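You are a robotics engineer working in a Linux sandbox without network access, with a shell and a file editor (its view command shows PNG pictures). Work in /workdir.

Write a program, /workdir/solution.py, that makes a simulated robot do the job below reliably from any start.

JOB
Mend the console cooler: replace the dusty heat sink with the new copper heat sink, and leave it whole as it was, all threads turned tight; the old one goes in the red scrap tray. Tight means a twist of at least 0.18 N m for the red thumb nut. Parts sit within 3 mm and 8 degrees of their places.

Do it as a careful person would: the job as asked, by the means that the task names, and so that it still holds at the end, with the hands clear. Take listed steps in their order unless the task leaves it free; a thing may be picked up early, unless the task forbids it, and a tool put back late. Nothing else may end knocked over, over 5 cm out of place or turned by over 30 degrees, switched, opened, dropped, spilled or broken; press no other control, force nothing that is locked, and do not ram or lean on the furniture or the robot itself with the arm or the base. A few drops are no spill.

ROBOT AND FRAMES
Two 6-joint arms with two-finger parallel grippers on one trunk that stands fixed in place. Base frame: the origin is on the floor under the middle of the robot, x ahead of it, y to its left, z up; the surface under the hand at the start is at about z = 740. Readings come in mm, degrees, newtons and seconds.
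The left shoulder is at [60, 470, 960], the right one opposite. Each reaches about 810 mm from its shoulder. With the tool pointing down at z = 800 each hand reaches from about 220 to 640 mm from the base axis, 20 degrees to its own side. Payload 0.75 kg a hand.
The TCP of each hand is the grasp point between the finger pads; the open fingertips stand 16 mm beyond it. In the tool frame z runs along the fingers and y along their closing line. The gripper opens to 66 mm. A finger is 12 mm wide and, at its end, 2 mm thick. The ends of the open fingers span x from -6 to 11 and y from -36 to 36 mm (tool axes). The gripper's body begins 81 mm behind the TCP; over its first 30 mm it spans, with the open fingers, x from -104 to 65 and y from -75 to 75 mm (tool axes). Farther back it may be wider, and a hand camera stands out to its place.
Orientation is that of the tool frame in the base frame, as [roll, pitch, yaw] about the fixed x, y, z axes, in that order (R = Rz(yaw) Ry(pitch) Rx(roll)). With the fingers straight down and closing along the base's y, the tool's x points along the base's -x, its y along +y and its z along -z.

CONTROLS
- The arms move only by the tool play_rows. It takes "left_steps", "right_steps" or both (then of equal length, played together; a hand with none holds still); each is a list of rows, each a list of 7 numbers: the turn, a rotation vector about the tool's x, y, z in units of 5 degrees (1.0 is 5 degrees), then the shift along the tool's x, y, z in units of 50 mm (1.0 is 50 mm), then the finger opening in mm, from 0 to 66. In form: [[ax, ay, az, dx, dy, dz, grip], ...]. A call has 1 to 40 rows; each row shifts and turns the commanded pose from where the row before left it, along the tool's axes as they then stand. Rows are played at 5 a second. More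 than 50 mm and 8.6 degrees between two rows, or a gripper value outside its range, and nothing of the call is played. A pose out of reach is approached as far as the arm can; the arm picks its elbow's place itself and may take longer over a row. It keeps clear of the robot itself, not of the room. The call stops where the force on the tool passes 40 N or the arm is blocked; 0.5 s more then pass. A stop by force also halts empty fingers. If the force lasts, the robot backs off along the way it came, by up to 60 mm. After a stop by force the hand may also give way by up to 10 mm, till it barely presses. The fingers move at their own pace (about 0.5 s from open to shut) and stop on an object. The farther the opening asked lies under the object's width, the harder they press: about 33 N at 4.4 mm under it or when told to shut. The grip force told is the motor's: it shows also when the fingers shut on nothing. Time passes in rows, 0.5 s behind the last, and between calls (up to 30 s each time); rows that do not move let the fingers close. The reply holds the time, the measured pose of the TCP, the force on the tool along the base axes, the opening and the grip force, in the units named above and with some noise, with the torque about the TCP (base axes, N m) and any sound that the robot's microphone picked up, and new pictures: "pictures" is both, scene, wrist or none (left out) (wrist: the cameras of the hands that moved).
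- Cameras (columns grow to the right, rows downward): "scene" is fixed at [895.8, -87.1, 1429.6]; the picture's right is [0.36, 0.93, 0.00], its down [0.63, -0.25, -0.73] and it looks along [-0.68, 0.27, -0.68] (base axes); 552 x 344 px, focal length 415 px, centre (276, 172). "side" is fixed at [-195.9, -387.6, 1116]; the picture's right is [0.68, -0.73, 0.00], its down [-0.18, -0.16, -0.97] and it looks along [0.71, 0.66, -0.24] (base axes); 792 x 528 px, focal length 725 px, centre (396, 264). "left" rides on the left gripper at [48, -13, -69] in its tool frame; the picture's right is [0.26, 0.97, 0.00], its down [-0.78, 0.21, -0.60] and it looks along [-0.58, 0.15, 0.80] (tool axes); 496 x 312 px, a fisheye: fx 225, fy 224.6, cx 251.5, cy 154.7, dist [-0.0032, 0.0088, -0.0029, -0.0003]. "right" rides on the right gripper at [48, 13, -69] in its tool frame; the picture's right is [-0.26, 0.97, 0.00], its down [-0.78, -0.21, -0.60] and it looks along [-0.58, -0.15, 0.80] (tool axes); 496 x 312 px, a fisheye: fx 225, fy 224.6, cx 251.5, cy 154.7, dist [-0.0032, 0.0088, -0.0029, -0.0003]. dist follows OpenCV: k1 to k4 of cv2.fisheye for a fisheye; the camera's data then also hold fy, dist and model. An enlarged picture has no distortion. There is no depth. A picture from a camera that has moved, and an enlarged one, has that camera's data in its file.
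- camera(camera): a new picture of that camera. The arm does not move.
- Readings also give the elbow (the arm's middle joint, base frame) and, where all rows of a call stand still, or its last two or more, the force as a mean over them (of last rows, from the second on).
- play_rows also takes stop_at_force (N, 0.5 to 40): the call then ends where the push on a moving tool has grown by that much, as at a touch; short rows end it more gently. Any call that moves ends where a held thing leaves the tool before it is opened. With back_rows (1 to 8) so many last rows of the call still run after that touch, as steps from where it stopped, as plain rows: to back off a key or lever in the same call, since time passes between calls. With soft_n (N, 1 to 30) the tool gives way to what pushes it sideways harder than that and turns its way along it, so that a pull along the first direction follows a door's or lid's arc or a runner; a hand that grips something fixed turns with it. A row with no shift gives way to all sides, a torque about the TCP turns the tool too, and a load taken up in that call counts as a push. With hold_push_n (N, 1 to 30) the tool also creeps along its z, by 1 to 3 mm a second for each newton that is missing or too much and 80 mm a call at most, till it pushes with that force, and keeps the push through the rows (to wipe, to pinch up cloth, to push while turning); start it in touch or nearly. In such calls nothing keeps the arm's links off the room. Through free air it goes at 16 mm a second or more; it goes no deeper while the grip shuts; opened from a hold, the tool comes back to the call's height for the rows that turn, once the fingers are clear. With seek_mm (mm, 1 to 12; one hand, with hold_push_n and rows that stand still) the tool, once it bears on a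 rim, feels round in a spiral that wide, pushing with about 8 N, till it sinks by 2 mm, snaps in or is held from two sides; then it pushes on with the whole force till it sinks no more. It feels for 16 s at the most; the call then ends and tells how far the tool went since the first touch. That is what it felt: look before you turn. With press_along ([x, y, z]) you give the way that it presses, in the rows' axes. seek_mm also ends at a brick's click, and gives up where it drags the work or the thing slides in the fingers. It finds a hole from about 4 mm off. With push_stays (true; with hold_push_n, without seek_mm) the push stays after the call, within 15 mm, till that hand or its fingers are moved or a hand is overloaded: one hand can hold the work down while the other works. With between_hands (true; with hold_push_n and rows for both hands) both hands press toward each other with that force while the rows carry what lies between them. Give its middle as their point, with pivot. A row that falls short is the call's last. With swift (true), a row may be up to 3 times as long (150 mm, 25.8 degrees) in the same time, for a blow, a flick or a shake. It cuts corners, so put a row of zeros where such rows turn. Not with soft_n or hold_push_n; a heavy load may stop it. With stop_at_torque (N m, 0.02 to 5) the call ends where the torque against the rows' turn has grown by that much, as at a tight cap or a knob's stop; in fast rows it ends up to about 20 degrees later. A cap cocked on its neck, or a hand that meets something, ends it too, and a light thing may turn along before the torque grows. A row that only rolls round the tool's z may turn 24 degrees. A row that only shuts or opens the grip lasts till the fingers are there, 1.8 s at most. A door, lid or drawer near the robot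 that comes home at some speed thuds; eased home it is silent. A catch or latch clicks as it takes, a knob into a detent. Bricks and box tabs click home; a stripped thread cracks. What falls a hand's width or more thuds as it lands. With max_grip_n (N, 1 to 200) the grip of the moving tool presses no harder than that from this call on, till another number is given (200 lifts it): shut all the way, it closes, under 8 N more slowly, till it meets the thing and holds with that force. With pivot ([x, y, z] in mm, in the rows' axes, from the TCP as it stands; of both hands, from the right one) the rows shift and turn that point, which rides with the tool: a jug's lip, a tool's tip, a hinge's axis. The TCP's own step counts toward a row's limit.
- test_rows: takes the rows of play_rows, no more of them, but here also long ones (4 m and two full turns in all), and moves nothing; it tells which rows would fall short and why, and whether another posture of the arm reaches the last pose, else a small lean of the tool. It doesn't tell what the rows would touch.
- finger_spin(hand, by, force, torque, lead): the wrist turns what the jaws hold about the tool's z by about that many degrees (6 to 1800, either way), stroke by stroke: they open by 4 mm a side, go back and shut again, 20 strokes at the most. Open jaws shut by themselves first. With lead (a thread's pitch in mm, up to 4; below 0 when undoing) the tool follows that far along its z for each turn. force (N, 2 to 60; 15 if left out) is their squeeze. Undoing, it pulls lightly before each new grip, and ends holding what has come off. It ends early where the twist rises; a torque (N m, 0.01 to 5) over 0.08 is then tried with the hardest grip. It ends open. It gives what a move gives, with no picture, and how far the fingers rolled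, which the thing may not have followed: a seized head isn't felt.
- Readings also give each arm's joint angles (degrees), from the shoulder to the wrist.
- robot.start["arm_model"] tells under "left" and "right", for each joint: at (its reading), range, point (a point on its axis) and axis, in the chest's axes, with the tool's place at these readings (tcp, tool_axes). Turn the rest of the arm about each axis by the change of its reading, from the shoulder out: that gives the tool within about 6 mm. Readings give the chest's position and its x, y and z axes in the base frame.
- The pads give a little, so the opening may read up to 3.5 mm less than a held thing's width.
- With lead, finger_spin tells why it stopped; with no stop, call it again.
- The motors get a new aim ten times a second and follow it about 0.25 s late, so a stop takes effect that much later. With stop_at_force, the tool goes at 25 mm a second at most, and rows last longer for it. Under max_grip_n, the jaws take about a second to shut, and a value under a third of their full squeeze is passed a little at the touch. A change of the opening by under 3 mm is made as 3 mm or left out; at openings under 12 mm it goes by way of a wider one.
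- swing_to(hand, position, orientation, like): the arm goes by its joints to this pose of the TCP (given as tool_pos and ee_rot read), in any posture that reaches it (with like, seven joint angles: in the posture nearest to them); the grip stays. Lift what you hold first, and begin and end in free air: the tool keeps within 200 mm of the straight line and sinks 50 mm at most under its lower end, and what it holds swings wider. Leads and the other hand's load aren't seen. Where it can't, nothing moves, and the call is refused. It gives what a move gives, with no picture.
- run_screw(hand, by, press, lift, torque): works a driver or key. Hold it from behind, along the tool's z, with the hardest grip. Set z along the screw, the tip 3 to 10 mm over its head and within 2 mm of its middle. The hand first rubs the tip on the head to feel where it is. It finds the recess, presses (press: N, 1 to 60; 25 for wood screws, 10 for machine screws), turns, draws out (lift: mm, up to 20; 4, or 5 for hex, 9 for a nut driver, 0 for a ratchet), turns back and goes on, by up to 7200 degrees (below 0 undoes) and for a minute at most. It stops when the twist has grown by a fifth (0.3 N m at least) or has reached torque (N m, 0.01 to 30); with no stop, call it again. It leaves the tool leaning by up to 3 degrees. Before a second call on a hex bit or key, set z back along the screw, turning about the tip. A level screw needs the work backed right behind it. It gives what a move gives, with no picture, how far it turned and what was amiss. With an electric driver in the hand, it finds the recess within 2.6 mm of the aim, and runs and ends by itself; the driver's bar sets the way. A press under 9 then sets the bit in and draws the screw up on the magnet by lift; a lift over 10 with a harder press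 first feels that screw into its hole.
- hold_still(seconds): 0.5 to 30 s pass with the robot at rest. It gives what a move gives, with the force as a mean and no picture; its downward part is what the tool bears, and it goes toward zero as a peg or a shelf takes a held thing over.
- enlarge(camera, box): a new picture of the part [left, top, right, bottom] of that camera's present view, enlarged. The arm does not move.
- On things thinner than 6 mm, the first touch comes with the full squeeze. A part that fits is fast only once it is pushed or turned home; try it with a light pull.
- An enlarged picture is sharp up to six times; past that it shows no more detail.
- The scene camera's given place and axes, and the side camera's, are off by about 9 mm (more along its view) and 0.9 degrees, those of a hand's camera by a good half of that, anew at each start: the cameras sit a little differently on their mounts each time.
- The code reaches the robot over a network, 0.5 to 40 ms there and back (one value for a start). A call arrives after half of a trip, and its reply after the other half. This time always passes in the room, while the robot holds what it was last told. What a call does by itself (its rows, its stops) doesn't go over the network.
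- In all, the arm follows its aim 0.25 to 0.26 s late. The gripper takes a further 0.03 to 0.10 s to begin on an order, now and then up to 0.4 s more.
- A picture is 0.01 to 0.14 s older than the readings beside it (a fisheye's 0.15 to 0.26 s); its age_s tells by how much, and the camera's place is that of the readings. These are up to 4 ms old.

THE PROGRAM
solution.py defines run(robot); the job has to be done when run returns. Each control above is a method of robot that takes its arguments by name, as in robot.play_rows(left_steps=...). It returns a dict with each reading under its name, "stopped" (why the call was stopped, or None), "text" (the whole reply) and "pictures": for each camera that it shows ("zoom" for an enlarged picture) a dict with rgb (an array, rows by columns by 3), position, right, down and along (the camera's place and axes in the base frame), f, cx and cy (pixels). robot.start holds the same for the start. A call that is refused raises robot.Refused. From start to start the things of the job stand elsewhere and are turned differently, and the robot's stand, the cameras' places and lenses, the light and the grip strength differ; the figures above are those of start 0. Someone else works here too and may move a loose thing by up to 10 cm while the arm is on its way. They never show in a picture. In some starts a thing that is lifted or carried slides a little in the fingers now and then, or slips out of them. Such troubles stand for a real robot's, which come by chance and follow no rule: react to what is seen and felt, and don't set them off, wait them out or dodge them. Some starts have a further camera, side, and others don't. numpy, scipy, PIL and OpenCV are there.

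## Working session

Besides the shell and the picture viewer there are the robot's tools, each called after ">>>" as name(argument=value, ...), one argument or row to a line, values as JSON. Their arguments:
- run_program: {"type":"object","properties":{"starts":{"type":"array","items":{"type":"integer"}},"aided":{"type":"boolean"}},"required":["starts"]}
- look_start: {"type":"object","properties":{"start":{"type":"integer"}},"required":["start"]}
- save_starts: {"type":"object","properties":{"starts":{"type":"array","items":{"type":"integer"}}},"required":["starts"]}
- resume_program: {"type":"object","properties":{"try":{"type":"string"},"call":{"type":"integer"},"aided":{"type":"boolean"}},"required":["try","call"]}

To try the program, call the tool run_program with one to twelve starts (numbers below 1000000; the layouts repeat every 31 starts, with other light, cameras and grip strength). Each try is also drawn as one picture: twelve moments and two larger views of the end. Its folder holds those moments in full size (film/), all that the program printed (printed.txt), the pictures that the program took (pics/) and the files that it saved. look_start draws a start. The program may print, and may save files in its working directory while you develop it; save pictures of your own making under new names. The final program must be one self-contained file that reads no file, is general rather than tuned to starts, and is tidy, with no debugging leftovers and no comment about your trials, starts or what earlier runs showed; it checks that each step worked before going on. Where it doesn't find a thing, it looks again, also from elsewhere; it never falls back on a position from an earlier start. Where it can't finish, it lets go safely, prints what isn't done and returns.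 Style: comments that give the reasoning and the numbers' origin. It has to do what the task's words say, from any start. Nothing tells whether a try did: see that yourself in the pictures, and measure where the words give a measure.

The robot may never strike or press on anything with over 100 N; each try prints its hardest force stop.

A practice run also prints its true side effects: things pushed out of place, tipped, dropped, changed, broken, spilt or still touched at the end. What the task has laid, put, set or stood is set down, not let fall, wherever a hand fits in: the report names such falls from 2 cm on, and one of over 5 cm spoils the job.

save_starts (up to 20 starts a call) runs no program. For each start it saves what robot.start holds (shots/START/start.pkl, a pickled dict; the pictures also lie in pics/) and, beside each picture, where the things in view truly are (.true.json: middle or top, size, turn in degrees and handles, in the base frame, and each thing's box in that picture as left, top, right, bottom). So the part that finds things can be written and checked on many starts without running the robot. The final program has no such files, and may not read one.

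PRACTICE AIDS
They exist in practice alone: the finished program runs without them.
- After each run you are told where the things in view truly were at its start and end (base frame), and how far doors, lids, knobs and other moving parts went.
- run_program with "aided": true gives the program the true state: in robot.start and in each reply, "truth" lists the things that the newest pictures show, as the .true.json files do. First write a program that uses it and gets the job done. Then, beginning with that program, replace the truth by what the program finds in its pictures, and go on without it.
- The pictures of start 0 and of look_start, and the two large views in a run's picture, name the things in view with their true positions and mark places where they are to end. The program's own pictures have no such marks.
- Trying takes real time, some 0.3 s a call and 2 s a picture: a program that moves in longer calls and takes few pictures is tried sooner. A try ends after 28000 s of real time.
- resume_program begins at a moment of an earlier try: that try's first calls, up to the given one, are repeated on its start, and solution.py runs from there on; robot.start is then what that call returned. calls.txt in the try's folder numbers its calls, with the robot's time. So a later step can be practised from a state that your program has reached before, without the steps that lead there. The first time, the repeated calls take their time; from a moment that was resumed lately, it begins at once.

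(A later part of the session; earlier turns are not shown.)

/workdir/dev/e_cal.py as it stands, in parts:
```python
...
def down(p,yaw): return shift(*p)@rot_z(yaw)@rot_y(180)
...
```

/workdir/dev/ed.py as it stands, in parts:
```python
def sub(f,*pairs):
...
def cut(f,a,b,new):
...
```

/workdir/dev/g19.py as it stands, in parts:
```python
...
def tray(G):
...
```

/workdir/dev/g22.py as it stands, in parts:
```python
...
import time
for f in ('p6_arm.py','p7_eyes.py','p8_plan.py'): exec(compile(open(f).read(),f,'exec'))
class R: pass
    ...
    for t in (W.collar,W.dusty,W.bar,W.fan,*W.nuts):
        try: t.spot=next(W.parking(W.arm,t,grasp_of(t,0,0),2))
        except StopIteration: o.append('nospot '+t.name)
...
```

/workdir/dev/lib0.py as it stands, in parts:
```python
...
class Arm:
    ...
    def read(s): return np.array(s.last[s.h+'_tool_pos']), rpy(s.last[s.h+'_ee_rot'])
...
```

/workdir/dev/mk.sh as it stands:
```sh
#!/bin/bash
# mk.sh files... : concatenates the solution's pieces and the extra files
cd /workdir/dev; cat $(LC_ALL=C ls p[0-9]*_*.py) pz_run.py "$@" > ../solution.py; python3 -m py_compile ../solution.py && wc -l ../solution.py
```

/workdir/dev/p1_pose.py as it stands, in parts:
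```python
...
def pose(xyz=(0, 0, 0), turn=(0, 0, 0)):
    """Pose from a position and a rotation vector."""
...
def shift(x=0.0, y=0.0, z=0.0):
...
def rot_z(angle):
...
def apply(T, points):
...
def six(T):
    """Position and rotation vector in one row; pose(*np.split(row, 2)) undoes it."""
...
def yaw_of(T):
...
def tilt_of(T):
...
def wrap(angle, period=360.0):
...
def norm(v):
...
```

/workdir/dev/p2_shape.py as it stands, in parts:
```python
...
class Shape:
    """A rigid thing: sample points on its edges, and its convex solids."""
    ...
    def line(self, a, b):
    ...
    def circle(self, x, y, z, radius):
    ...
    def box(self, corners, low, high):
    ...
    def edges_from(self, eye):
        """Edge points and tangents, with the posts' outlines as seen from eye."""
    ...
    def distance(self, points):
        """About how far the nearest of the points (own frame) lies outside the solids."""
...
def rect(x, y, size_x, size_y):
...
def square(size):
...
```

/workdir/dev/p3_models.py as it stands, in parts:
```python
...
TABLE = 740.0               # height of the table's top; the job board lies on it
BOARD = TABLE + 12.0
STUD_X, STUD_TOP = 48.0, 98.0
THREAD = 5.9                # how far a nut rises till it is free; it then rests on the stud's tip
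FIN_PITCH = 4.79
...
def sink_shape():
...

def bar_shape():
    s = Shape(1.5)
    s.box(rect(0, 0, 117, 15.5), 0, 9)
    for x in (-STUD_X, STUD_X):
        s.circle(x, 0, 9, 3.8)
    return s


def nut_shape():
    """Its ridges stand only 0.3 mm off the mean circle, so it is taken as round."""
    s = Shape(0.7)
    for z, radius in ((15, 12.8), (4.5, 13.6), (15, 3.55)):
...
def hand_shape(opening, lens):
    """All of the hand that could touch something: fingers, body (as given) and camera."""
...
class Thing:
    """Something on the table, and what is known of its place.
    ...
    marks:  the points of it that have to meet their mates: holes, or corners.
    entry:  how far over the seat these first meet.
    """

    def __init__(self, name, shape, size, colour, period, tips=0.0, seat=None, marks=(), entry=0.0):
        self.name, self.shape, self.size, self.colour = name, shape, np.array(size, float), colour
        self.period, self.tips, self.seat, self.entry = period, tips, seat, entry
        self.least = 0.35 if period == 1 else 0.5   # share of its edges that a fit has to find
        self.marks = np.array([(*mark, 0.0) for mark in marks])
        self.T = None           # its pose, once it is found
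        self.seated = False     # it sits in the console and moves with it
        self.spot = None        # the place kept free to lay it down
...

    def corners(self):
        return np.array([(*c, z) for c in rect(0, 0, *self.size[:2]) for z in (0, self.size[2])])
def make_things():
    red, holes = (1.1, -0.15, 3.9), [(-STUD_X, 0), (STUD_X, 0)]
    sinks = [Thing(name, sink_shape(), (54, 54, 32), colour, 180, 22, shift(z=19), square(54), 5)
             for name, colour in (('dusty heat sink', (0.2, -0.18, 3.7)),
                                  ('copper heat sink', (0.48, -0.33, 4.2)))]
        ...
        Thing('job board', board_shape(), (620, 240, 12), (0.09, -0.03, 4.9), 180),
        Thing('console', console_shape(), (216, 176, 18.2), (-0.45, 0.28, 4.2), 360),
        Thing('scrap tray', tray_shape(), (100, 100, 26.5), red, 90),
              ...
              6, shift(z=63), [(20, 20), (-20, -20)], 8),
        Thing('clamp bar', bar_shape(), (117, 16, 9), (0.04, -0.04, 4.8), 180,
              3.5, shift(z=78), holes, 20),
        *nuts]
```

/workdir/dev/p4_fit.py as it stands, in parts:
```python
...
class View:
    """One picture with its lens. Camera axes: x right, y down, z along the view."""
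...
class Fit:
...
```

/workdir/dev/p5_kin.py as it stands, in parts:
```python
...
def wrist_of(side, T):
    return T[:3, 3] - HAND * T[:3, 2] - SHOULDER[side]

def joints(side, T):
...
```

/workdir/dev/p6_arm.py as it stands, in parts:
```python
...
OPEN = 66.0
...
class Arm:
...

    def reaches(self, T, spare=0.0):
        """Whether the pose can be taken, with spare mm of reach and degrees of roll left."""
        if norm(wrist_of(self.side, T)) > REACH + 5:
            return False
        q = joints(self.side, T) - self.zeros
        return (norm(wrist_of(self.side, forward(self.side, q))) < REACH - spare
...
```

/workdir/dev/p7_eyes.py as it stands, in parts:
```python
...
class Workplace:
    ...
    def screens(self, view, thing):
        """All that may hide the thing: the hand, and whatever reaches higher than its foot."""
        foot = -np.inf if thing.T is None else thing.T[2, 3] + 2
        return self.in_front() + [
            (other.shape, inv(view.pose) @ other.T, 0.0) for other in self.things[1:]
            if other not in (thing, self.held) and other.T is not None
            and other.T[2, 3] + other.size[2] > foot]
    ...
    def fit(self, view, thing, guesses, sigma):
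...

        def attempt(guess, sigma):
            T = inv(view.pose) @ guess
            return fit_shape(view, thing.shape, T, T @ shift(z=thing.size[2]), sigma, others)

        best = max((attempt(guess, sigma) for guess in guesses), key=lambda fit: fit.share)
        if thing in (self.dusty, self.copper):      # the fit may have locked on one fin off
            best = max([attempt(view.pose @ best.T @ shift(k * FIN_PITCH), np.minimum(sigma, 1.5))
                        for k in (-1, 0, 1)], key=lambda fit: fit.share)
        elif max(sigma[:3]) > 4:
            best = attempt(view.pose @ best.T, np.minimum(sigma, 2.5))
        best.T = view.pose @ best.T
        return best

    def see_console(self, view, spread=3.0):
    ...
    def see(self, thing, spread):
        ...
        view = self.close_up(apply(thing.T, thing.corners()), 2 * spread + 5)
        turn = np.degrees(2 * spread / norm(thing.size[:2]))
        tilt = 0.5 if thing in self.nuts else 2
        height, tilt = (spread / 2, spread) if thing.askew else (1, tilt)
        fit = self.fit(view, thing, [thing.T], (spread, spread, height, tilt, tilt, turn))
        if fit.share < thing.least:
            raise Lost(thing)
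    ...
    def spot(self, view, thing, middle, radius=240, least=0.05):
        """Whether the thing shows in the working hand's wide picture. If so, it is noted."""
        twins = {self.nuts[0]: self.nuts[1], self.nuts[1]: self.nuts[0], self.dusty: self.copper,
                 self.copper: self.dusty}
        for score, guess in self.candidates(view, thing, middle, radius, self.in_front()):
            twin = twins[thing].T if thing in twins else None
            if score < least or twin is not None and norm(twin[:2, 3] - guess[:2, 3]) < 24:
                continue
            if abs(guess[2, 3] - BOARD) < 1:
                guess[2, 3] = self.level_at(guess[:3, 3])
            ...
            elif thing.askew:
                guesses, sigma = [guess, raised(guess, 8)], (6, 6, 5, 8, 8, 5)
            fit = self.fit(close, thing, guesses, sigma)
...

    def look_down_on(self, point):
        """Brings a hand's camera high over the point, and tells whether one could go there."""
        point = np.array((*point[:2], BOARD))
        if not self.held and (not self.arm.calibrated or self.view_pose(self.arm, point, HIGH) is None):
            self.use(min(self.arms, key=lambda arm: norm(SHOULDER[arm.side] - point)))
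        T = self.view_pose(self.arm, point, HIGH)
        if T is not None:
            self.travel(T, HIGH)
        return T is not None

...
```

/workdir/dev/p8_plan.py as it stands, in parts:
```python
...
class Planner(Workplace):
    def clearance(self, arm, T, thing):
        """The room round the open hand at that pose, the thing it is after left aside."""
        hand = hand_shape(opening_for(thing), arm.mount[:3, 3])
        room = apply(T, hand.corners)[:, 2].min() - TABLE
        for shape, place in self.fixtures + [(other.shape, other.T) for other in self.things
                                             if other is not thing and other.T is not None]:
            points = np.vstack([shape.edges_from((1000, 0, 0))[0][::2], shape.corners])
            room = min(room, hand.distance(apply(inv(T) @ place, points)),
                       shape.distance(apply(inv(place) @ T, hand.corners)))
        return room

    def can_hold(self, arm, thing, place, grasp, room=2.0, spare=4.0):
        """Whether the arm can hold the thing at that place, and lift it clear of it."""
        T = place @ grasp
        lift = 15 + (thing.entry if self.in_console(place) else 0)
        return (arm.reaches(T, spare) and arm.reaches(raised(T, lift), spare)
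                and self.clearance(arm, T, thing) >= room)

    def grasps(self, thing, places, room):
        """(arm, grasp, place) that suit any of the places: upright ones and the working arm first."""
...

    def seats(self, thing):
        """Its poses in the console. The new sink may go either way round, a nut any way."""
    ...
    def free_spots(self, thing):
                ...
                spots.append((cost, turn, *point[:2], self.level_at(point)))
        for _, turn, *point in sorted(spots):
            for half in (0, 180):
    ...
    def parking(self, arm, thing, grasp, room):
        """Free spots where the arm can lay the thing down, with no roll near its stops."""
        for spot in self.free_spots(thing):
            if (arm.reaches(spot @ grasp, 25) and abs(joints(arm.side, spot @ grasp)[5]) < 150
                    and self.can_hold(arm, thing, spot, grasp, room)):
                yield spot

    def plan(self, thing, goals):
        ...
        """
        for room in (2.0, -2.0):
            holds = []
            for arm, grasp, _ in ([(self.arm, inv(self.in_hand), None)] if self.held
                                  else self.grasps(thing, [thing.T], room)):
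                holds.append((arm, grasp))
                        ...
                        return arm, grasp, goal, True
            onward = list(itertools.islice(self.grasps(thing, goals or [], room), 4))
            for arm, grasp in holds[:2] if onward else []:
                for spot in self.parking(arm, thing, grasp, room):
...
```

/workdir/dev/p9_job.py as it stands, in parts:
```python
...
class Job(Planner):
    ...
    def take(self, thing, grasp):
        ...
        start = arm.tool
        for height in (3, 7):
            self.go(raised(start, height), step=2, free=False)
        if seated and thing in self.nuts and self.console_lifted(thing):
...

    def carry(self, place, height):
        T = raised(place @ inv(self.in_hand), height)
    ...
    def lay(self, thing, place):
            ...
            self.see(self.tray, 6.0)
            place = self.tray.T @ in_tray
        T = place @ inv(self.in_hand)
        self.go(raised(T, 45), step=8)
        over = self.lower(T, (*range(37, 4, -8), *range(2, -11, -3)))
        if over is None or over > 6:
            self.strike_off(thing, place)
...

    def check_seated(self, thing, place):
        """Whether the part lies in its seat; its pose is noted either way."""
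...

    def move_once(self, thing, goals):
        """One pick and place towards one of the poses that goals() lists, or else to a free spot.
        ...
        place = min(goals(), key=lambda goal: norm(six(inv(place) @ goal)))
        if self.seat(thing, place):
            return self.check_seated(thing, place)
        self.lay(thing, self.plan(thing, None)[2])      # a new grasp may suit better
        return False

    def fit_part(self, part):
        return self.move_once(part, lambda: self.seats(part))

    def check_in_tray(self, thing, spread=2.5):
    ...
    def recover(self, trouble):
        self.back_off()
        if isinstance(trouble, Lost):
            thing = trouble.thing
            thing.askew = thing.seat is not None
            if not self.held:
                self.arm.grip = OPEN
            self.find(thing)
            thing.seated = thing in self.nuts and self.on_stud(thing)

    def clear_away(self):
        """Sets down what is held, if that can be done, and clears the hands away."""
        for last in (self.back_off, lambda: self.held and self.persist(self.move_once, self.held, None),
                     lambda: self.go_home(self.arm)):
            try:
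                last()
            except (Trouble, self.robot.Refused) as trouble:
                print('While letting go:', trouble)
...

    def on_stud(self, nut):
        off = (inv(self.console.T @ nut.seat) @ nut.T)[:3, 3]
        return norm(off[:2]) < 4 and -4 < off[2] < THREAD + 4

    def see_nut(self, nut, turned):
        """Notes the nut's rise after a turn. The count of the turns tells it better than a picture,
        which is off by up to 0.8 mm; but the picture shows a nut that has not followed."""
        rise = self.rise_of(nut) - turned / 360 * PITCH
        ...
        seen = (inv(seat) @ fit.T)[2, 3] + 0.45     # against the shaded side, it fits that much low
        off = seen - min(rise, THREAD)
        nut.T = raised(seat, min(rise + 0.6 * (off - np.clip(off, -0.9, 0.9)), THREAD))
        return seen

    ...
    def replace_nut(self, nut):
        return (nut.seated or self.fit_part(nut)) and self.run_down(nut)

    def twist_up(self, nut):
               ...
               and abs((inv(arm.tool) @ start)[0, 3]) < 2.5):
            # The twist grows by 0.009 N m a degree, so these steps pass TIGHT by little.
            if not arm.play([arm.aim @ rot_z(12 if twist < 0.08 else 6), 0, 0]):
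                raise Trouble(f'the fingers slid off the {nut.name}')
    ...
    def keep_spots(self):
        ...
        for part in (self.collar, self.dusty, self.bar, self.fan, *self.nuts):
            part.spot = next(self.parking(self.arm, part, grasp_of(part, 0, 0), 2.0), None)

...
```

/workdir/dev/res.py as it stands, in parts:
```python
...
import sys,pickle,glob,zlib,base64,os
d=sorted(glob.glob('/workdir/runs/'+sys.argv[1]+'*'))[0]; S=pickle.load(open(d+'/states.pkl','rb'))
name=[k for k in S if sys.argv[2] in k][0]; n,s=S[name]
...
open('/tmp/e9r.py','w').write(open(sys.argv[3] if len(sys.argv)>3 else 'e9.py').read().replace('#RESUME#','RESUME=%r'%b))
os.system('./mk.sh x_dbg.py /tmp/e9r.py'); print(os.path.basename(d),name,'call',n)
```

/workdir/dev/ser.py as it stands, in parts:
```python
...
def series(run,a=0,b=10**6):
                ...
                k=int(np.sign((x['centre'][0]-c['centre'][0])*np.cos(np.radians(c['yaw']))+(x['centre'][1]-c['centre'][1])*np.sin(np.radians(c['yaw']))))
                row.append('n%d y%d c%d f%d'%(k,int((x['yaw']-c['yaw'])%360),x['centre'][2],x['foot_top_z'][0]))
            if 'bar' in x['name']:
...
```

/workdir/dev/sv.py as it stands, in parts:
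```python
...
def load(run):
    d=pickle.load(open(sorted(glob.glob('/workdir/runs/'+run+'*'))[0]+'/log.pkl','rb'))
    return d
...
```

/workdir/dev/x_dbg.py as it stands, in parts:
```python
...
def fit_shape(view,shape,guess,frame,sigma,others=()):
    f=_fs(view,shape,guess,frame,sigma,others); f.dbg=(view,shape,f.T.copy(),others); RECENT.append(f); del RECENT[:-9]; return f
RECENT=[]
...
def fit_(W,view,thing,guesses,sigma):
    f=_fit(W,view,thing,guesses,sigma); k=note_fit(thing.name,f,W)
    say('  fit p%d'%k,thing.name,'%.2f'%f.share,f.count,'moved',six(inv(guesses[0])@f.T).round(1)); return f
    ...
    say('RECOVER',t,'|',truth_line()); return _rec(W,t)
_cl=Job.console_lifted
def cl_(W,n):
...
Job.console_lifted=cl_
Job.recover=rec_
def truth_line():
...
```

```bash
cd /workdir/dev; cat > off.py <<'E'
"offline replay of logged pictures"
from sv import *
for f in ('p6_arm.py','p7_eyes.py','p8_plan.py','p9_job.py'): exec(compile(open(f).read(),f,'exec'))
class R: pass
_c={}
def replay(run,k):
    if run not in _c:
        _c.clear(); dd=sorted(glob.glob('/workdir/runs/'+run+'*'))[0]; _c[run]=(load(run),pickle.load(open(dd+'/states.pkl','rb')))
    d,S=_c[run]; r=R(); r.start=pickle.load(open('/workdir/shots/0/start.pkl','rb')); W=Job(r)
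    call=d['pics'][k][0]; st=[v for n,v in S.items() if n!='pics' and v[0]<=call]
    if st:
        s=st[-1][1]
        for t,v in zip(W.things,s['things']): t.T,t.seated,t.spot=v
    f=[f for f in d['fits'] if f['pic']==k]; W.arm=W.arms[1]
    view=View(pic(d,k))
    if f:
        W.arm.mount,W.arm.opening,view.pose=f[0]['mount'],f[0]['opening'],f[0]['pose']; W.arm.calibrated=bool(st)
        for x in f:
            if x['name']=='console' and st: W.place(W.console,view.pose@x['T'])
    return W,view,f
def truth_at(run,k):
    d=_c[run][0]; L=d['log']; n=d['pics'][k][0]
    for l in L[:n][::-1]:
        t=l['out'].get('truth')
        if t: return t['things'] if isinstance(t,dict) else t
E
cat > t1.py <<'E'
from off import *
# console flip
for s in (1,2,5,11,18,19,25,30):
    run='035_start%d'%s; d=load(run); k=[f['pic'] for f in d['fits'] if f['name']=='console'][0]
    W,view,f=replay(run,k); T=view.pose@f[0]['T']
    flip=shift(0,-5)@rot_z(180)@shift(0,5)
    a=W.fit(view,W.console,[T],(2.5,)*6); b=W.fit(view,W.console,[T@flip],(2.5,)*6)
    print(s,k,'%.2f %.2f'%(a.share,b.share))
W,view,f=replay('035_start19',14); T=view.pose@f[0]['T']
for i in range(5):
    a=W.fit(view,W.copper,[T],(6,6,3,6,6,10)); T=a.T; print(a.share,six(T),tilt_of(T))
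W,view,f=replay('035_start19',55); T=view.pose@f[0]['T']
for i in range(3):
    a=W.fit(view,W.copper,[T],(6,6,3,6,6,10)); T=a.T; print(a.share,six(T),tilt_of(T))
E
python3 t1.py; python3 sv.py 035_start19 4 360 14 14n 55 58
```

```text
1 2 0.76 0.61
2 2 0.73 0.61
5 2 0.75 0.61
11 2 0.72 0.60
18 2 0.69 0.57
19 2 0.73 0.58
25 2 0.58 0.77
30 2 0.74 0.63
0.5237983150367144 [ 510.19 -210.3   757.09  -15.01   11.95  -96.03] 16.993323506330828
0.5088941655322398 [ 507.92 -209.59  758.46  -16.04   12.97  -96.72] 18.240789494416628
0.5520371125563004 [ 511.08 -210.06  757.52  -17.09   14.    -97.03] 19.515215309956506
0.7997028563838289 [ 523.65 -208.38  757.38  -17.94   18.06  -98.69] 22.370263164962545
0.8017840193853656 [ 523.58 -208.39  757.39  -18.08   18.18  -98.76] 22.525519663619992
0.6306284511002443 [ 514.41 -214.09  756.42  -18.29   15.55  -96.77] 21.212004454131847
0.6243242606188276 [ 513.7  -214.    756.68  -18.29   15.51  -96.76] 21.191166139939767
0.6004473686614515 [ 512.53 -213.8   757.14  -18.28   15.54  -96.77] 21.195788807042558
```

View /tmp/m.png

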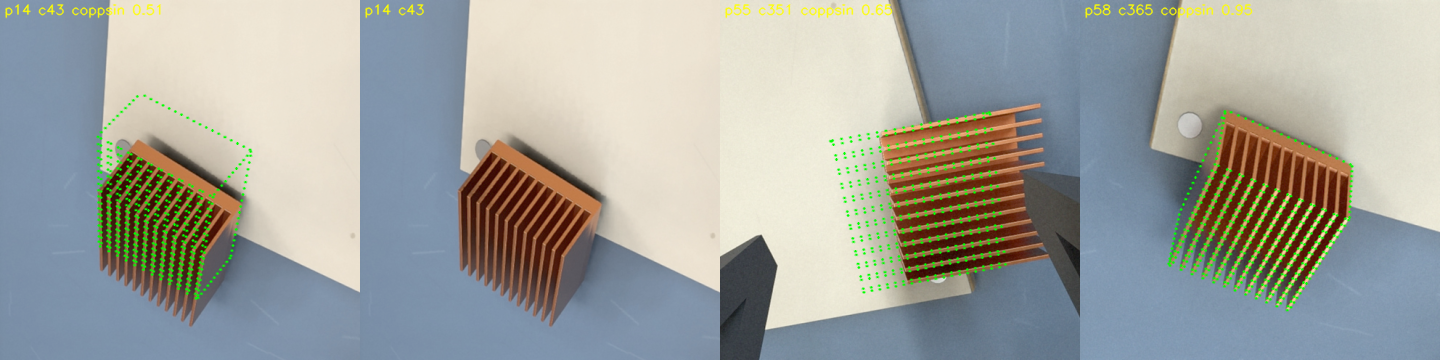

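```bash
cd /workdir/dev; cat ed.py; cat > /tmp/e.py <<'E'
exec(open('ed.py').read())
sub('p3_models.py','''def bar_shape():
    s = Shape(1.5)
    s.box(rect(0, 0, 117, 15.5), 0, 9)
    for x in (-STUD_X, STUD_X):
        s.circle(x, 0, 9, 3.8)
    return s
''','''def bar_shape():
    """Its rounded long edges show 15.5 or 16 mm apart, as the light falls. So the ends and the
    holes get more points: they, not the width, are to tell the distance."""
    s = Shape(4.0)
    s.box(rect(0, 0, 117, 15.7), 0, 9)
    s.spacing = 0.5
    for side in (1, -1):
        s.line((side * 58.5, -7, 9), (side * 58.5, 7, 9))
        s.circle(side * STUD_X, 0, 9, 3.8)
    return s
''','''    entry:  how far over the seat these first meet.
    """

    def __init__(self, name, shape, size, colour, period, tips=0.0, seat=None, marks=(), entry=0.0):
        self.name, self.shape, self.size, self.colour = name, shape, np.array(size, float), colour
        self.period, self.tips, self.seat, self.entry = period, tips, seat, entry
        self.least = 0.35 if period == 1 else 0.5   # share of its edges that a fit has to find
''','''    entry:  how far over the seat these first meet.
    alike:  moves after which most of its edges still match, so that a fit may lock on there.
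    """

    def __init__(self, name, shape, size, colour, period, tips=0.0, seat=None, marks=(), entry=0.0,
                 alike=()):
        self.name, self.shape, self.size, self.colour = name, shape, np.array(size, float), colour
        self.period, self.tips, self.seat, self.entry, self.alike = period, tips, seat, entry, alike
        self.least = 0.43 if period == 1 else 0.5   # share of its edges that a fit has to find
''','''    sinks = [Thing(name, sink_shape(), (54, 54, 32), colour, 180, 22, shift(z=19), square(54), 5)
''','''    fins = [shift(k * FIN_PITCH) for k in (-1, 1)] + [shift(0, y) for y in (-14, -7, 7, 14)]
    sinks = [Thing(name, sink_shape(), (54, 54, 32), colour, 180, 22, shift(z=19), square(54), 5, fins)
''','''(-0.45, 0.28, 4.2), 360),''','''(-0.45, 0.28, 4.2), 360,
              alike=[shift(0, -10) @ rot_z(180)]),''','''3.5, shift(z=78), holes, 20),''','''3.5, shift(z=78), holes, 20, [shift(-7), shift(7)]),''')
sub('p7_eyes.py','''        best = max((attempt(guess, sigma) for guess in guesses), key=lambda fit: fit.share)
        if thing in (self.dusty, self.copper):      # the fit may have locked on one fin off
            best = max([attempt(view.pose @ best.T @ shift(k * FIN_PITCH), np.minimum(sigma, 1.5))
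                        for k in (-1, 0, 1)], key=lambda fit: fit.share)
        elif max(sigma[:3]) > 4:
            best = attempt(view.pose @ best.T, np.minimum(sigma, 2.5))
        best.T = view.pose @ best.T
        return best
''','''        best = attempt(guesses, sigma)
        for _ in range(3 if max(sigma[:3]) > 4 else 0):     # a wide search is narrowed down
            last, best = best, attempt([best.T @ move for move in (np.eye(4), *thing.alike)],
                                       np.minimum(sigma, 2.5))
            if best.share < last.share + 0.03:
                break
        return best
''','''        def attempt(guess, sigma):
            T = inv(view.pose) @ guess
            return fit_shape(view, thing.shape, T, T @ shift(z=thing.size[2]), sigma, others)
''','''        def attempt(guesses, sigma):
            fit = max((fit_shape(view, thing.shape, T, T @ shift(z=thing.size[2]), sigma, others)
                       for T in inv(view.pose) @ np.array(guesses)), key=lambda fit: fit.share)
            return Fit(view.pose @ fit.T, fit.share, fit.count)
''','''        return self.in_front() + [
            (other.shape, inv(view.pose) @ other.T, 0.0) for other in self.things[1:]
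''','''        return self.in_front() + [(self.fixtures[0][0], inv(view.pose), 0.0)] + [
            (other.shape, inv(view.pose) @ other.T, 0.0) for other in self.things[1:]
''','''"""All that may hide the thing: the hand, and whatever reaches higher than its foot."""''','''"""All that may hide the thing: hand, stand, and whatever reaches higher than its foot."""''')
sub('x_dbg.py',"RECENT.append(f); del RECENT[:-9]; return f","RECENT.append(f); del RECENT[:-30]; return f",
"f=_fit(W,view,thing,guesses,sigma); k=note_fit(thing.name,f,W)","f=_fit(W,view,thing,guesses,sigma); f.dbg=(view,thing.shape,inv(view.pose)@f.T,RECENT[-1].dbg[3]); k=note_fit(thing.name,f,W)")
E
python3 /tmp/e.py; cat > t1.py <<'E'
from off import *
import time
for k in (14,55):
    W,view,f=replay('035_start19',k); T=view.pose@f[0]['T']; t0=time.time()
    a=W.fit(view,W.copper,[T],(6,6,1,2,2,10)); T=a.T; print(a.share,six(T),tilt_of(T),time.time()-t0)
# bar on its seat, and on the ground
for s in (1,2,5,11,18,19,30):
    run='035_start%d'%s; d=load(run); o=[]
    for k in sorted({f['pic'] for f in d['fits'] if f['name']=='clamp bar'}):
        W,view,f=replay(run,k); f=[x for x in f if x['name']=='clamp bar'][0]; T=view.pose@f['T']
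        tb=[x for x in truth_at(run,k) if 'bar' in x['name']]
        if not tb or tb[0]['tilt']>0: continue
        z=tb[0]['foot_top_z'][0]; G=shift(*T[:2,3],z)@rot_z(yaw_of(T)); W.bar.T=G
        for n in W.nuts: n.T=None
        a=W.fit(view,W.bar,[G],(2,2,2,.4,2,2)); e=six(inv(G)@a.T); e0=six(inv(G)@T)
        o.append('p%d z%d %.2f dz %.1f(%.1f) r%.1f p%.1f(%.1f)'%(k,z,a.share,e[2],e0[2],e[3],e[4],e0[4]))
    print(s,*o[:8],sep='\n  ')
E
python3 t1.py
```

```text
def sub(f,*pairs):
    s=open(f).read()
    for a,b in zip(pairs[::2],pairs[1::2]):
        assert s.count(a)==1,(f,s.count(a),a)
        s=s.replace(a,b)
    open(f,'w').write(s)
def cut(f,a,b,new):
    s=open(f).read(); i=s.index(a); j=s.index(b,i) if b else len(s)
    open(f,'w').write(s[:i]+new+s[j:])
0.897673489328803 [ 531.87 -213.38  749.81  -19.01   15.97  -97.92] 21.868261053218106 3.2462148666381836
0.9303405009153776 [ 531.07 -216.53  749.99  -18.45   15.95  -96.78] 21.54454462632356 2.708484649658203
1
  p67 z740 0.84 dz -1.0(0.8) r0.1 p-0.1(-1.6)
  p68 z740 0.82 dz -0.5(0.5) r0.2 p-0.2(-1.7)
  p70 z830 0.73 dz 0.5(3.5) r0.1 p-1.3(0.6)
  p71 z830 0.78 dz 0.6(4.3) r0.1 p-1.0(1.3)
  p72 z830 0.76 dz 0.3(3.4) r-0.1 p-1.1(0.9)
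  p75 z830 0.74 dz -0.2(3.1) r0.0 p-0.4(-0.0)
  p76 z830 0.78 dz 0.2(5.0) r0.1 p-0.4(3.5)
  p77 z830 0.65 dz -0.1(1.9) r0.1 p-0.4(0.9)
2
  p69 z740 0.88 dz -1.1(-0.8) r0.2 p-0.5(-0.6)
  p70 z740 0.81 dz -1.1(-1.0) r0.4 p-0.4(-0.2)
  p72 z830 0.74 dz 0.2(2.7) r0.1 p-0.3(2.1)
  p73 z830 0.77 dz 0.4(4.7) r0.3 p-0.1(4.9)
  p74 z830 0.69 dz -0.0(3.5) r0.2 p-0.3(4.0)
  p76 z830 0.79 dz 0.2(2.3) r0.1 p-0.3(0.9)
  p77 z830 0.79 dz 0.3(4.5) r0.2 p-0.4(4.8)
  p78 z830 0.67 dz -0.1(2.8) r0.1 p-0.3(3.3)
5
  p68 z740 0.93 dz -0.6(0.1) r-0.1 p-0.2(-0.7)
  p69 z740 0.88 dz -0.9(-0.1) r0.0 p0.2(-0.5)
  p71 z830 0.79 dz 0.5(1.2) r-0.0 p-0.6(-1.2)
11
  p69 z740 0.90 dz -0.9(-0.8) r0.4 p0.1(0.1)
  p70 z740 0.83 dz -0.7(-1.0) r0.2 p-0.2(0.3)
  p72 z830 0.76 dz -0.3(0.5) r0.1 p-0.2(2.3)
18
  p75 z740 0.90 dz 1.4(1.9) r-0.0 p-0.1(-0.5)
  p76 z740 0.88 dz 1.3(1.7) r0.1 p-0.1(-0.4)
  p79 z830 0.76 dz -0.1(1.8) r0.1 p-0.6(0.9)
  p80 z830 0.84 dz -0.7(1.0) r0.1 p0.3(1.5)
  p81 z830 0.80 dz -0.3(0.4) r0.1 p-0.1(0.1)
  p86 z830 0.79 dz -0.3(0.4) r0.1 p-0.1(0.3)
19
  p76 z740 0.82 dz -1.6(-1.9) r0.2 p0.2(-0.4)
  p77 z740 0.86 dz -1.4(-2.5) r0.1 p0.2(-1.5)
  p79 z740 0.94 dz -1.0(-2.2) r-0.2 p-0.5(-1.3)
  p80 z740 0.83 dz -1.5(-1.6) r0.2 p0.3(-0.2)
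  p81 z740 0.80 dz -1.8(-2.2) r0.2 p0.3(-0.4)
  p83 z830 0.72 dz -0.5(-0.9) r0.0 p-0.1(0.0)
  p84 z830 0.81 dz -0.8(-1.6) r-0.1 p0.5(-0.5)
  p85 z830 0.78 dz -0.3(-2.9) r-0.1 p0.1(-1.6)
30
```

```bash
cd /workdir/dev; cat > /tmp/e.py <<'E'
exec(open('ed.py').read())
sub('p3_models.py','''    def corners(self):''','''    def sigma(self, spread, height, tilt):
        """The uncertainty of its pose, for a fit. A narrow side hardly shows its tilt, and would
        take any that suits the shading; so it is allowed less of it."""
        tilts = tilt * np.minimum(self.size[1::-1] / 54, 1) ** 2
        return spread, spread, height, *tilts, np.degrees(2 * spread / norm(self.size[:2]))

    def corners(self):''')
sub('p7_eyes.py','''        turn = np.degrees(2 * spread / norm(thing.size[:2]))
        tilt = 0.5 if thing in self.nuts else 2
        height, tilt = (spread / 2, spread) if thing.askew else (1, tilt)
        fit = self.fit(view, thing, [thing.T], (spread, spread, height, tilt, tilt, turn))
''','''        height, tilt = (spread / 2, spread) if thing.askew else (1, 2)
        fit = self.fit(view, thing, [thing.T], thing.sigma(spread, height, tilt))
''','''guesses, sigma = [guess, raised(guess, 8)], (6, 6, 5, 8, 8, 5)''','''guesses, sigma = [guess, raised(guess, 8)], thing.sigma(6, 5, 8)''',
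'''        twins = {self.nuts[0]: self.nuts[1], self.nuts[1]: self.nuts[0], self.dusty: self.copper,
                 self.copper: self.dusty}
        for score, guess in self.candidates(view, thing, middle, radius, self.in_front()):
            twin = twins[thing].T if thing in twins else None
            if score < least or twin is not None and norm(twin[:2, 3] - guess[:2, 3]) < 24:
                continue
''','''        # What looks like the thing, but is known to be another, is blotted out.
        others = [(other.shape, inv(view.pose) @ other.T, 4.0) for other in self.things
                  if other not in (thing, self.held) and other.T is not None
                  and (other.colour == thing.colour or (other.size == thing.size).all())]
        for score, guess in self.candidates(view, thing, middle, radius, self.in_front() + others):
            if score < least:
                break
''')
cut('p8_plan.py','    def grasps(','    def seats(','''    def grasps(self, thing, places, room, most):
        """(arm, grasp, place) that suit any of the places and lean by most degrees or less:
        upright ones and the working arm first."""
        turns = range(0, 360, 30 if thing in self.nuts else 180)
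        choices = sorted(((abs(lean) + (0 if arm is self.arm else 6 if arm.calibrated else 14),
                           k, turn, lean) for k, arm in enumerate(self.arms) for turn in turns
                          for lean in range(-most, most + 1, 3)))
        for _, group in itertools.groupby(choices, key=lambda choice: choice[0]):
            options = [(self.arms[k], grasp_of(thing, turn, lean), place)
                       for _, k, turn, lean in group for place in places]
            options = [o for o in options if o[0].reaches(o[2] @ o[1])]
            options.sort(key=lambda o: abs(joints(o[0].side, o[2] @ o[1])[5]))
            yield from (o for o in options if self.can_hold(o[0], thing, o[2], o[1], room))

''')
sub('p8_plan.py','''        for room in (2.0, -2.0):
            holds = []
            for arm, grasp, _ in ([(self.arm, inv(self.in_hand), None)] if self.held
                                  else self.grasps(thing, [thing.T], room)):''','''        for most, room in ((24, 2.0), (33, 2.0), (42, -2.0)):
            holds = []
            for arm, grasp, _ in ([(self.arm, inv(self.in_hand), None)] if self.held
                                  else self.grasps(thing, [thing.T], room, most)):''',
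'''            onward = list(itertools.islice(self.grasps(thing, goals or [], room), 4))
            for arm, grasp in holds[:2] if onward else []:''','''            onward = list(itertools.islice(self.grasps(thing, goals or [], room, most), 4))
            for arm, grasp in holds[:12] if onward else []:''',
'''        """Free spots where the arm can lay the thing down, with no roll near its stops."""''','''        """Free spots where the arm can lay the thing down, with no roll near its stops, and with
        enough room to spare that it can be taken again though it lies a little off."""''',
'''self.can_hold(arm, thing, spot, grasp, room)):
                yield spot''','''self.can_hold(arm, thing, spot, grasp, room + 5)):
                yield spot''')
E
python3 /tmp/e.py; timeout 560 python3 g22.py 2>&1 | cut -c1-220
```

```text
(no output)
```

```bash
cd /workdir/dev; grep -n "most" p8_plan.py | head; grep -n "def sigma" p3_models.py; pgrep -fa g22; timeout 100 python3 -u g22.py 0 2 30; echo rc $?
```

```text
41:    def grasps(self, thing, places, room, most):
42:        """(arm, grasp, place) that suit any of the places and lean by most degrees or less:
47:                          for lean in range(-most, most + 1, 3)))
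105:        for most, room in ((24, 2.0), (33, 2.0), (42, -2.0)):
108:                                  else self.grasps(thing, [thing.T], room, most)):
118:            onward = list(itertools.islice(self.grasps(thing, goals or [], room, most), 4))
180:    def sigma(self, spread, height, tilt):
rc 124
```

```bash
cd /workdir/dev; cat > /tmp/e.py <<'E'
exec(open('ed.py').read())
cut('p8_plan.py','    def clearance(','    def can_hold(','''    def clearance(self, arm, T, thing):
        """The room round the open hand at that pose, the thing it is after left aside. The
        fingertips are meant to come near the ground, so that counts only from 2 mm down."""
        hand = hand_shape(opening_for(thing), arm.mount[:3, 3])
        corners = apply(T, hand.corners)

        def gap(shape, place):
            points = np.vstack([shape.edges_from((1000, 0, 0))[0][::2], shape.corners])
            return min(hand.distance(apply(inv(T) @ place, points)),
                       shape.distance(apply(inv(place), corners)))

        ground = min(corners[:, 2].min() - TABLE, gap(self.board.shape, self.board.T))
        return min(ground if ground < 2 else np.inf, *(gap(*fixture) for fixture in self.fixtures),
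                   *(gap(other.shape, other.T) for other in self.things[1:] if other is not thing))

''')
E
python3 /tmp/e.py; timeout 100 python3 -u g22.py 0 2 30; echo rc $?
```

```text
0 l0(118,-72) l0(-266,-48) l0(-98,160) l0(-362,16) l0(-242,207) | tray l0 | cu r21 | l0 l0 l0 l0 l0 3s
2 r6(350,-16) r0(302,168) r0(126,160) r0(238,176) r0(214,-64) | tray l0 | cu r0 | r0 r0 r0 r6 r0 3s
30 r0(254,8) r0(254,160) r0(142,168) r0(358,88) r0(5,168) | tray r42! | cu r0 | r0 r0 r0 r0 r0 32s
rc 0
```

```bash
cd /workdir/dev; cat > /tmp/e.py <<'E'
exec(open('ed.py').read())
cut('p8_plan.py','    def grasps(','    def seats(','''    def grasps(self, thing, places, room, most):
        """(arm, grasp) that suit one of the places and lean by most degrees or less: upright ones
        and the working arm first, and among equals the one with the least roll."""
        choices = []
        for arm, lean in itertools.product(self.arms, range(-most, most + 1, 3)):
            cost = abs(lean) + (0 if arm is self.arm else 6 if arm.calibrated else 14)
            for turn in range(0, 360, 30 if thing in self.nuts else 180):
                grasp = grasp_of(thing, turn, lean)
                near = [place for place in places if arm.near(place @ grasp)]
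                if near:
                    roll = abs(joints(arm.side, near[0] @ grasp)[5])
                    choices.append((cost + roll / 180, arm, grasp, near))
        for _, arm, grasp, near in sorted(choices, key=lambda choice: choice[0]):
            if any(self.can_hold(arm, thing, place, grasp, room) for place in near):
                yield arm, grasp

''')
cut('p8_plan.py','''        for _, turn, *point in sorted(spots):''',None,'''        turns = {turn: rot_z(yaw_of(self.board.T) + turn) for turn in range(0, 360, 15)}
        poses = np.zeros((len(spots), 2, 4, 4))
        for pair, (_, turn, *point) in zip(poses, sorted(spots)):
            pair[:] = turns[turn], turns[turn + 180]
            pair[:, :3, 3] = point
        return poses.reshape(-1, 4, 4)

    def parking(self, arm, thing, grasp, spots, room=2.0, spare=25.0):
        """The spots where the arm can lay the thing down, with enough room and reach to spare
        that it can be taken again though it lies a little off."""
        return (spot for spot in spots[arm.near(spots @ grasp, spare)]
                if self.can_hold(arm, thing, spot, grasp, room + 5, spare))

    def plan(self, thing, goals):
        """(arm, grasp, place, whether that is a goal) for the next move of the thing.

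        With no goals, the place is a free spot. If no one grasp suits both where the thing lies
        and a goal, it is a free spot from which another grasp does. Two moves with a hand that
        leans little come before one with a hand that leans much.
        """
        spots = self.free_spots(thing)
        for most, room in ((24, 2.0), (33, 2.0), (42, -2.0)):
            holds = []
            for arm, grasp in ([(self.arm, inv(self.in_hand))] if self.held
                               else self.grasps(thing, [thing.T], room, most)):
                holds.append((arm, grasp))
                if goals is None:
                    places = self.parking(arm, thing, grasp, spots, room)
                else:
                    places = sorted(goals, key=lambda goal: abs(joints(arm.side, goal @ grasp)[5])
                                    + 5 * norm(goal[:3, 3] - goals[0][:3, 3]))
                for place in places:
                    if self.can_hold(arm, thing, place, grasp, room):
                        return arm, grasp, place, True
            onward = list(itertools.islice(self.grasps(thing, goals or [], room + 2, most), 4))
            for (arm, grasp), (other, regrasp) in itertools.product(holds, onward):
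                relays = spots[other.near(spots @ regrasp, 12)]
                for spot in self.parking(arm, thing, grasp, relays, room, 8):
                    if self.can_hold(other, thing, spot, regrasp, room + 5, 12):
                        return arm, grasp, spot, False
        raise Trouble(f'there is no place for the {thing.name}') if self.held else Lost(thing)
''')
sub('p5_kin.py','return T[:3, 3] - HAND * T[:3, 2] - SHOULDER[side]','return T[..., :3, 3] - HAND * T[..., :3, 2] - SHOULDER[side]')
sub('p6_arm.py','''    def reaches(self, T, spare=0.0):
        """Whether the pose can be taken, with spare mm of reach and degrees of roll left."""
        if norm(wrist_of(self.side, T)) > REACH + 5:
            return False
''','''    def near(self, poses, spare=0.0):
        """A quick test, also of many poses: what fails it is out of reach."""
        return np.linalg.norm(wrist_of(self.side, poses), axis=-1) < REACH + 5 - spare

    def reaches(self, T, spare=0.0):
        """Whether the pose can be taken, with spare mm of reach and degrees of roll left."""
        if not self.near(T):
            return False
''')
sub('p9_job.py','''part.spot = next(self.parking(self.arm, part, grasp_of(part, 0, 0), 2.0), None)''','''spots = self.free_spots(part)
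            part.spot = next(self.parking(self.arm, part, grasp_of(part, 0, 0), spots), None)''')
sub('g22.py','next(W.parking(W.arm,t,grasp_of(t,0,0),2))','next(W.parking(W.arm,t,grasp_of(t,0,0),W.free_spots(t)))')
E
python3 /tmp/e.py; timeout 500 python3 -u g22.py; echo rc $?
```

```text
0 l0(118,-72) l0(-266,-48) l0(-98,160) l0(-362,16) l0(-242,207) | tray l0 | cu r21 | l0 l0 l0 l0 l0 5s
1 r0(198,168) r0(-81,-95) r0(-33,152) r0(70,160) r0(326,247) | tray r30 | cu r0 | r0 r0 r0 r0 r0 5s
2 r6(350,-16) r0(302,168) r0(126,160) r0(238,176) r0(214,-64) | tray l0 | cu r0 | r0 r0 r0 r6 r0 5s
3 r0(238,-7) r0(94,96) r0(-41,160) r0(70,160) r0(150,-23) | tray r0(278,184)>r33 | cu r0 | r0 r0 r0 r0 r0 6s
4 l0(-266,-48) l0(-266,-96) l0(-362,136) l0(-362,208) l0(-370,0) | tray l0 | cu r12 | l0 l0 l0 l0 l0 5s
5 r0(166,48) r0(85,-56) r0(69,159) r0(285,191) r0(-65,175) | tray r15 | cu r0 | r0 r0 r0 r0 r0 5s
6 r0(181,15) r0(262,200) r0(181,248) r0(-97,168) r0(14,176) | tray r30 | cu r0 | r0 r0 r0 r0 r0 5s
7 r0(213,64) r0(110,-24) r0(-42,152) r0(350,200) r0(246,176) | tray r27 | cu r0 | r0 r0 r0 r0 r0 5s
8 r0(237,32) r0(-138,-39) r0(29,160) r0(141,168) r0(277,216) | tray r30 | cu r0 | r0 r0 r0 r0 r0 4s
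9 l0(-130,160) l0(-274,248) l0(-346,8) l0(-370,119) l0(-266,176) | tray l0 | cu r15 | l0 l0 l0 l0 l0 5s
10 r0(110,0) r0(14,-95) r0(46,152) r0(-138,160) r0(254,208) | tray r21 | cu r0 | r0 r0 r0 r0 r0 4s
11 l0(-353,88) l6(-402,-8) l0(-346,-8) l0(-322,168) l0(-202,-64) | tray l0 | cu r0 | l0 l0 l0 l0 l6 5s
12 l0(-354,-79) l0(-338,160) l0(-121,160) l0(-362,80) l0(-226,-64) | tray l0 | cu r6 | l0 l0 l0 l0 l0 5s
13 l0(-209,159) l0(-346,-80) l0(-106,159) l0(-361,0) l0(-314,175) | tray l0 | cu l9 | l0 l0 l0 l0 l0 5s
14 l0(-122,159) l0(-153,80) l0(-345,-8) l0(-393,104) l0(-297,175) | tray l0 | cu r6 | l0 l0 l0 l0 l0 5s
15 l0(-274,-48) l0(-274,-96) l0(-362,136) l0(-362,208) l0(-370,0) | tray l0 | cu r15 | l0 l0 l0 l0 l0 5s
16 l0(-106,160) l3(-354,-87) l0(-346,24) l0(-306,176) l0(-226,-55) | tray l0 | cu r6 | l0 l0 l0 l0 l3 5s
17 r0(198,63) r0(102,88) r0(22,152) r0(294,240) r0(-114,176) | tray r21 | cu r0 | r0 r0 r0 r0 r0 5s
18 l0(-346,-79) l12(-354,160) l0(-154,40) l0(-370,88) l0(-194,-63) | tray l0 | cu r30 | l0 l0 l0 l0 l12 5s
19 l0(-346,216) l0(-146,152) l0(-298,160) l0(-370,96) l0(-370,-7) | tray l0 | cu r18 | l0 l0 l0 l0 l0 5s
20 l0(-186,160) l3(-402,-16) l0(-346,23) l0(-410,56) l0(-322,176) | tray l0 | cu r0 | l0 l0 l0 l0 l3 5s
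21 l0(-354,-80) l3(-130,143) l0(-346,15) l0(-338,159) l0(-226,-64) | tray l0 | cu r0 | l0 l0 l0 l0 l3 5s
22 l0(-306,167) l0(-258,167) l0(-106,159) l0(-146,24) l0(-186,-56) | tray l0 | cu r0 | l0 l0 l0 l0 l0 5s
23 l0(-266,-48) l0(-114,96) l0(-346,-8) l0(-330,167) l0(-170,-72) | tray l0 | cu r3 | l0 l0 l0 l0 l0 5s
24 l0(-218,167) l0(-346,71) l0(-82,159) l0(-362,-8) l0(-202,-56) | tray l0 | cu r9 | l0 l0 l0 l0 l0 5s
25 r0(158,167) r0(102,-56) r0(62,160) r0(-145,167) r0(118,39) | tray r15 | cu r0 | r0 r0 r0 r0 r0 5s
26 l0(-49,96) l0(-298,168) l0(-346,-16) l0(-153,24) l0(-185,-56) | tray l0 | cu r12 | l0 l0 l0 l0 l0 6s
27 r0(118,160) r0(350,80) r0(262,-24) r0(358,0) r0(190,-23) | tray l0 | cu r0 | r0 r0 r0 r0 r0 6s
28 l0(-154,40) l3(-346,96) l0(-346,-8) l0(-290,176) l0(-210,-64) | tray l0 | cu r3 | l0 l0 l0 l0 l3 6s
29 l0(-346,-8) l3(-346,56) l0(-266,159) l0(-146,40) l0(-210,-64) | tray l0 | cu r0 | l0 l0 l0 l0 l3 6s
30 r0(254,8) r0(254,160) r0(142,168) r0(358,88) r0(5,168) | tray r15(-146,-48)>l27 | cu r0 | r0 r0 r0 r0 r0 7s
rc 0
```

```bash
cd /workdir/dev; cat > /tmp/e.py <<'E'
exec(open('ed.py').read())
cut('p9_job.py','''        for height in (3, 7):
            self.go(raised(start, height), step=2, free=False)''','    def carry(','''        for height in (3, 7, 11):
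            self.go(raised(start, height), step=2, free=False)
            # Friction alone reads 7 N at most; a console that hangs on a nut, 10 N and more.
            if seated and thing in self.nuts and arm.push < -9 and arm.tool[2, 3] < start[2, 3] + height - 4:
                self.go(start, step=2, free=False)
                self.release()
                thing.seated = True
                raise Trouble(f'the {thing.name} is still on its thread')
        for height in np.arange(22, seated * thing.entry + 30, 15):
            self.go(raised(start, height), step=4, free=False)

''')
sub('p9_job.py','''            place = self.tray.T @ in_tray
        T = place @ inv(self.in_hand)
''','''            place = self.tray.T @ in_tray
        if not self.can_hold(self.arm, thing, place, inv(self.in_hand), -2, 0):
            raise Trouble(f'the {thing.name} cannot be set down as planned')
        T = place @ inv(self.in_hand)
''')
cut('p9_job.py','    def check_seated(','    def move_once(','''    def note_seat(self, thing):
        """Notes whether the part, as last seen, is in its seat, which then tells its pose better.

        One that has missed lies higher by its entry, at one of its marks at least. A nut may
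        stand anywhere on its thread.
        """
        seat = self.console.T @ thing.seat
        turned = yaw_of(inv(seat) @ thing.T)
        seat = seat @ rot_z(turned - wrap(turned, thing.period))
        if thing in self.nuts:
            seat = raised(seat, np.clip(self.rise_of(thing), 0, THREAD))
        miss = apply(thing.T, thing.marks) - apply(seat, thing.marks)
        thing.seated = (np.linalg.norm(miss[:, :2], axis=1).max() < 3 and miss[:, 2].min() > -5
                        and miss[:, 2].max() < np.clip(thing.entry / 4, 2.2, 5))
        thing.askew = not thing.seated
        if thing.seated:
            thing.T = seat
        return thing.seated

    def shows_in_seat(self, thing, rise=0.0):
        """Looks at the console, and tells whether the part sits in it, about rise over its seat."""
        view = self.look_at_console()
        seat = raised(self.console.T @ thing.seat, rise)
        turned = yaw_of(inv(seat) @ thing.T)
        fit = self.fit(view, thing, [seat @ rot_z(turned - wrap(turned, thing.period))],
                       thing.sigma(2, 2, 2))
        if fit.share > thing.least:
            thing.T = fit.T
            return self.note_seat(thing)
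        return False

''')
sub('p9_job.py','''        if self.seat(thing, place):
            return self.check_seated(thing, place)
        self.lay(thing, self.plan(thing, None)[2])      # a new grasp may suit better
        return False

    def fit_part(self, part):
        return self.move_once(part, lambda: self.seats(part))
''','''        if not self.seat(thing, place):
            self.lay(thing, self.plan(thing, None)[2])      # a new grasp may suit better
        elif not self.shows_in_seat(thing, THREAD * (thing in self.nuts)):
            raise Lost(thing)
        return thing.seated

    def fit_part(self, part):
        return part.seated or self.move_once(part, lambda: self.seats(part))
''','''        self.back_off()
        if isinstance(trouble, Lost):
            thing = trouble.thing
            thing.askew = thing.seat is not None
            if not self.held:
                self.arm.grip = OPEN
            self.find(thing)
            thing.seated = thing in self.nuts and self.on_stud(thing)
''','''        self.back_off()
        if not isinstance(trouble, Lost):
            return
        thing = trouble.thing
        if not self.held:
            self.arm.grip = OPEN
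        if thing.seat is None:
            return self.find(thing)
        if self.in_console(thing.T):
            self.look_down_on(self.console.T[:3, 3], BOARD + 190)
            if self.shows_in_seat(thing, np.clip(self.rise_of(thing), 0, THREAD) * (thing in self.nuts)):
                return
        thing.seated, thing.askew = False, True
        self.find(thing)
        self.note_seat(thing)
''','''    def on_stud(self, nut):
        off = (inv(self.console.T @ nut.seat) @ nut.T)[:3, 3]
        return norm(off[:2]) < 4 and -4 < off[2] < THREAD + 4

''','','''        """Notes the nut's rise after a turn. The count of the turns tells it better than a picture,
        which is off by up to 0.8 mm; but the picture shows a nut that has not followed."""''','''        """Notes the nut's rise after a turn. The count of the turns tells it better than a picture,
        which is off by up to 0.9 mm; but the picture shows a nut that has stayed behind."""''',
'''        off = seen - min(rise, THREAD)
        nut.T = raised(seat, min(rise + 0.6 * (off - np.clip(off, -0.9, 0.9)), THREAD))
''','''        behind = np.sign(turned) * (seen - min(rise, THREAD)) - 0.9
        nut.T = raised(seat, min(rise + np.sign(turned) * np.clip(behind, 0, abs(turned) / 360), THREAD))
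''','''        return (nut.seated or self.fit_part(nut)) and self.run_down(nut)
''','''        if not nut.seated:
            if not self.fit_part(nut):
                return False
            nut.T = raised(self.console.T @ nut.seat, THREAD)
        return self.run_down(nut)
''','''            # The twist grows by 0.009 N m a degree, so these steps pass TIGHT by little.
            if not arm.play([arm.aim @ rot_z(12 if twist < 0.08 else 6), 0, 0]):''','''            # The twist grows by 0.01 N m a degree, on a tight nut by 0.03; it passes TIGHT by little.
            loose = twist < 0.08 and arm.read_q[5] - roll > 3
            if not arm.play([arm.aim @ rot_z(12 if loose else 5), 0, 0]):''')
sub('p7_eyes.py','''    def look_down_on(self, point):
        """Brings a hand's camera high over the point, and tells whether one could go there."""''','''    def look_down_on(self, point, height=HIGH):
        """Brings a hand's camera over the point, and tells whether one could go there."""''',
'''self.view_pose(self.arm, point, HIGH) is None):''','''self.view_pose(self.arm, point, height) is None):''',
'''        T = self.view_pose(self.arm, point, HIGH)
        if T is not None:
            self.travel(T, HIGH)
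        return T is not None''','''        T = self.view_pose(self.arm, point, height)
        if T is not None:
            self.travel(T, height)
        return T is not None''')
s=open('x_dbg.py').read(); i=s.index('_cl=Job.console_lifted'); j=s.index('Job.recover=rec_'); open('x_dbg.py','w').write(s[:i]+s[j:])
E
python3 /tmp/e.py; sed -n '/def take/,/def carry/p' p9_job.py; ./mk.sh x_dbg.py e9.py
```

```text
    def take(self, thing, grasp):
        arm = self.arm
        arm.grip = OPEN
        self.travel(thing.T @ shift(z=50) @ grasp, CARRY + 19)
        for height, spread in ((50, 6.0), (18, 2.0)):
            if height < 50:
                arm.grip = opening_for(thing)
                self.go(thing.T @ shift(z=height) @ grasp, step=10)
            if not thing.seated:
                self.see(thing, spread)
            elif height < 50:
                self.look_at_console()
            if not self.can_hold(arm, thing, thing.T, grasp, -2, 0):
                raise Trouble(f'the {thing.name} cannot be gripped as planned')
        for height in (10, 5):
            self.go(thing.T @ shift(z=height) @ grasp, step=4)
        if self.lower(thing.T @ grasp, (2, 0)) is not None:
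            raise Lost(thing)
        self.centre(thing.T @ grasp, 1.5)
        arm.play([arm.slack(), 0, 0], max_grip_n=GRIP)
        self.held, self.in_hand = thing, inv(grasp)
        self.check_held()
        seated, thing.seated, thing.askew = self.in_console(thing.T), False, False
        start = arm.tool
        for height in (3, 7, 11):
            self.go(raised(start, height), step=2, free=False)
            # Friction alone reads 7 N at most; a console that hangs on a nut, 10 N and more.
            if seated and thing in self.nuts and arm.push < -9 and arm.tool[2, 3] < start[2, 3] + height - 4:
                self.go(start, step=2, free=False)
                self.release()
                thing.seated = True
                raise Trouble(f'the {thing.name} is still on its thread')
        for height in np.arange(22, seated * thing.entry + 30, 15):
            self.go(raised(start, height), step=4, free=False)

    def carry(self, place, height):
1941 ../solution.py
```

```bash
cd /workdir/dev; python3 - <<'E'
exec(open('ed.py').read())
sub('p9_job.py','''        behind = np.sign(turned) * (seen - min(rise, THREAD)) - 0.9
        nut.T = raised(seat, min(rise + np.sign(turned) * np.clip(behind, 0, abs(turned) / 360), THREAD))
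''','''        behind = max(np.sign(turned) * (seen - min(rise, THREAD)) - 0.9, 0)
        nut.T = raised(seat, min(rise + 0.6 * np.sign(turned) * behind, THREAD))
''')
E
./mk.sh x_dbg.py e9.py
```

```text
1941 ../solution.py
```

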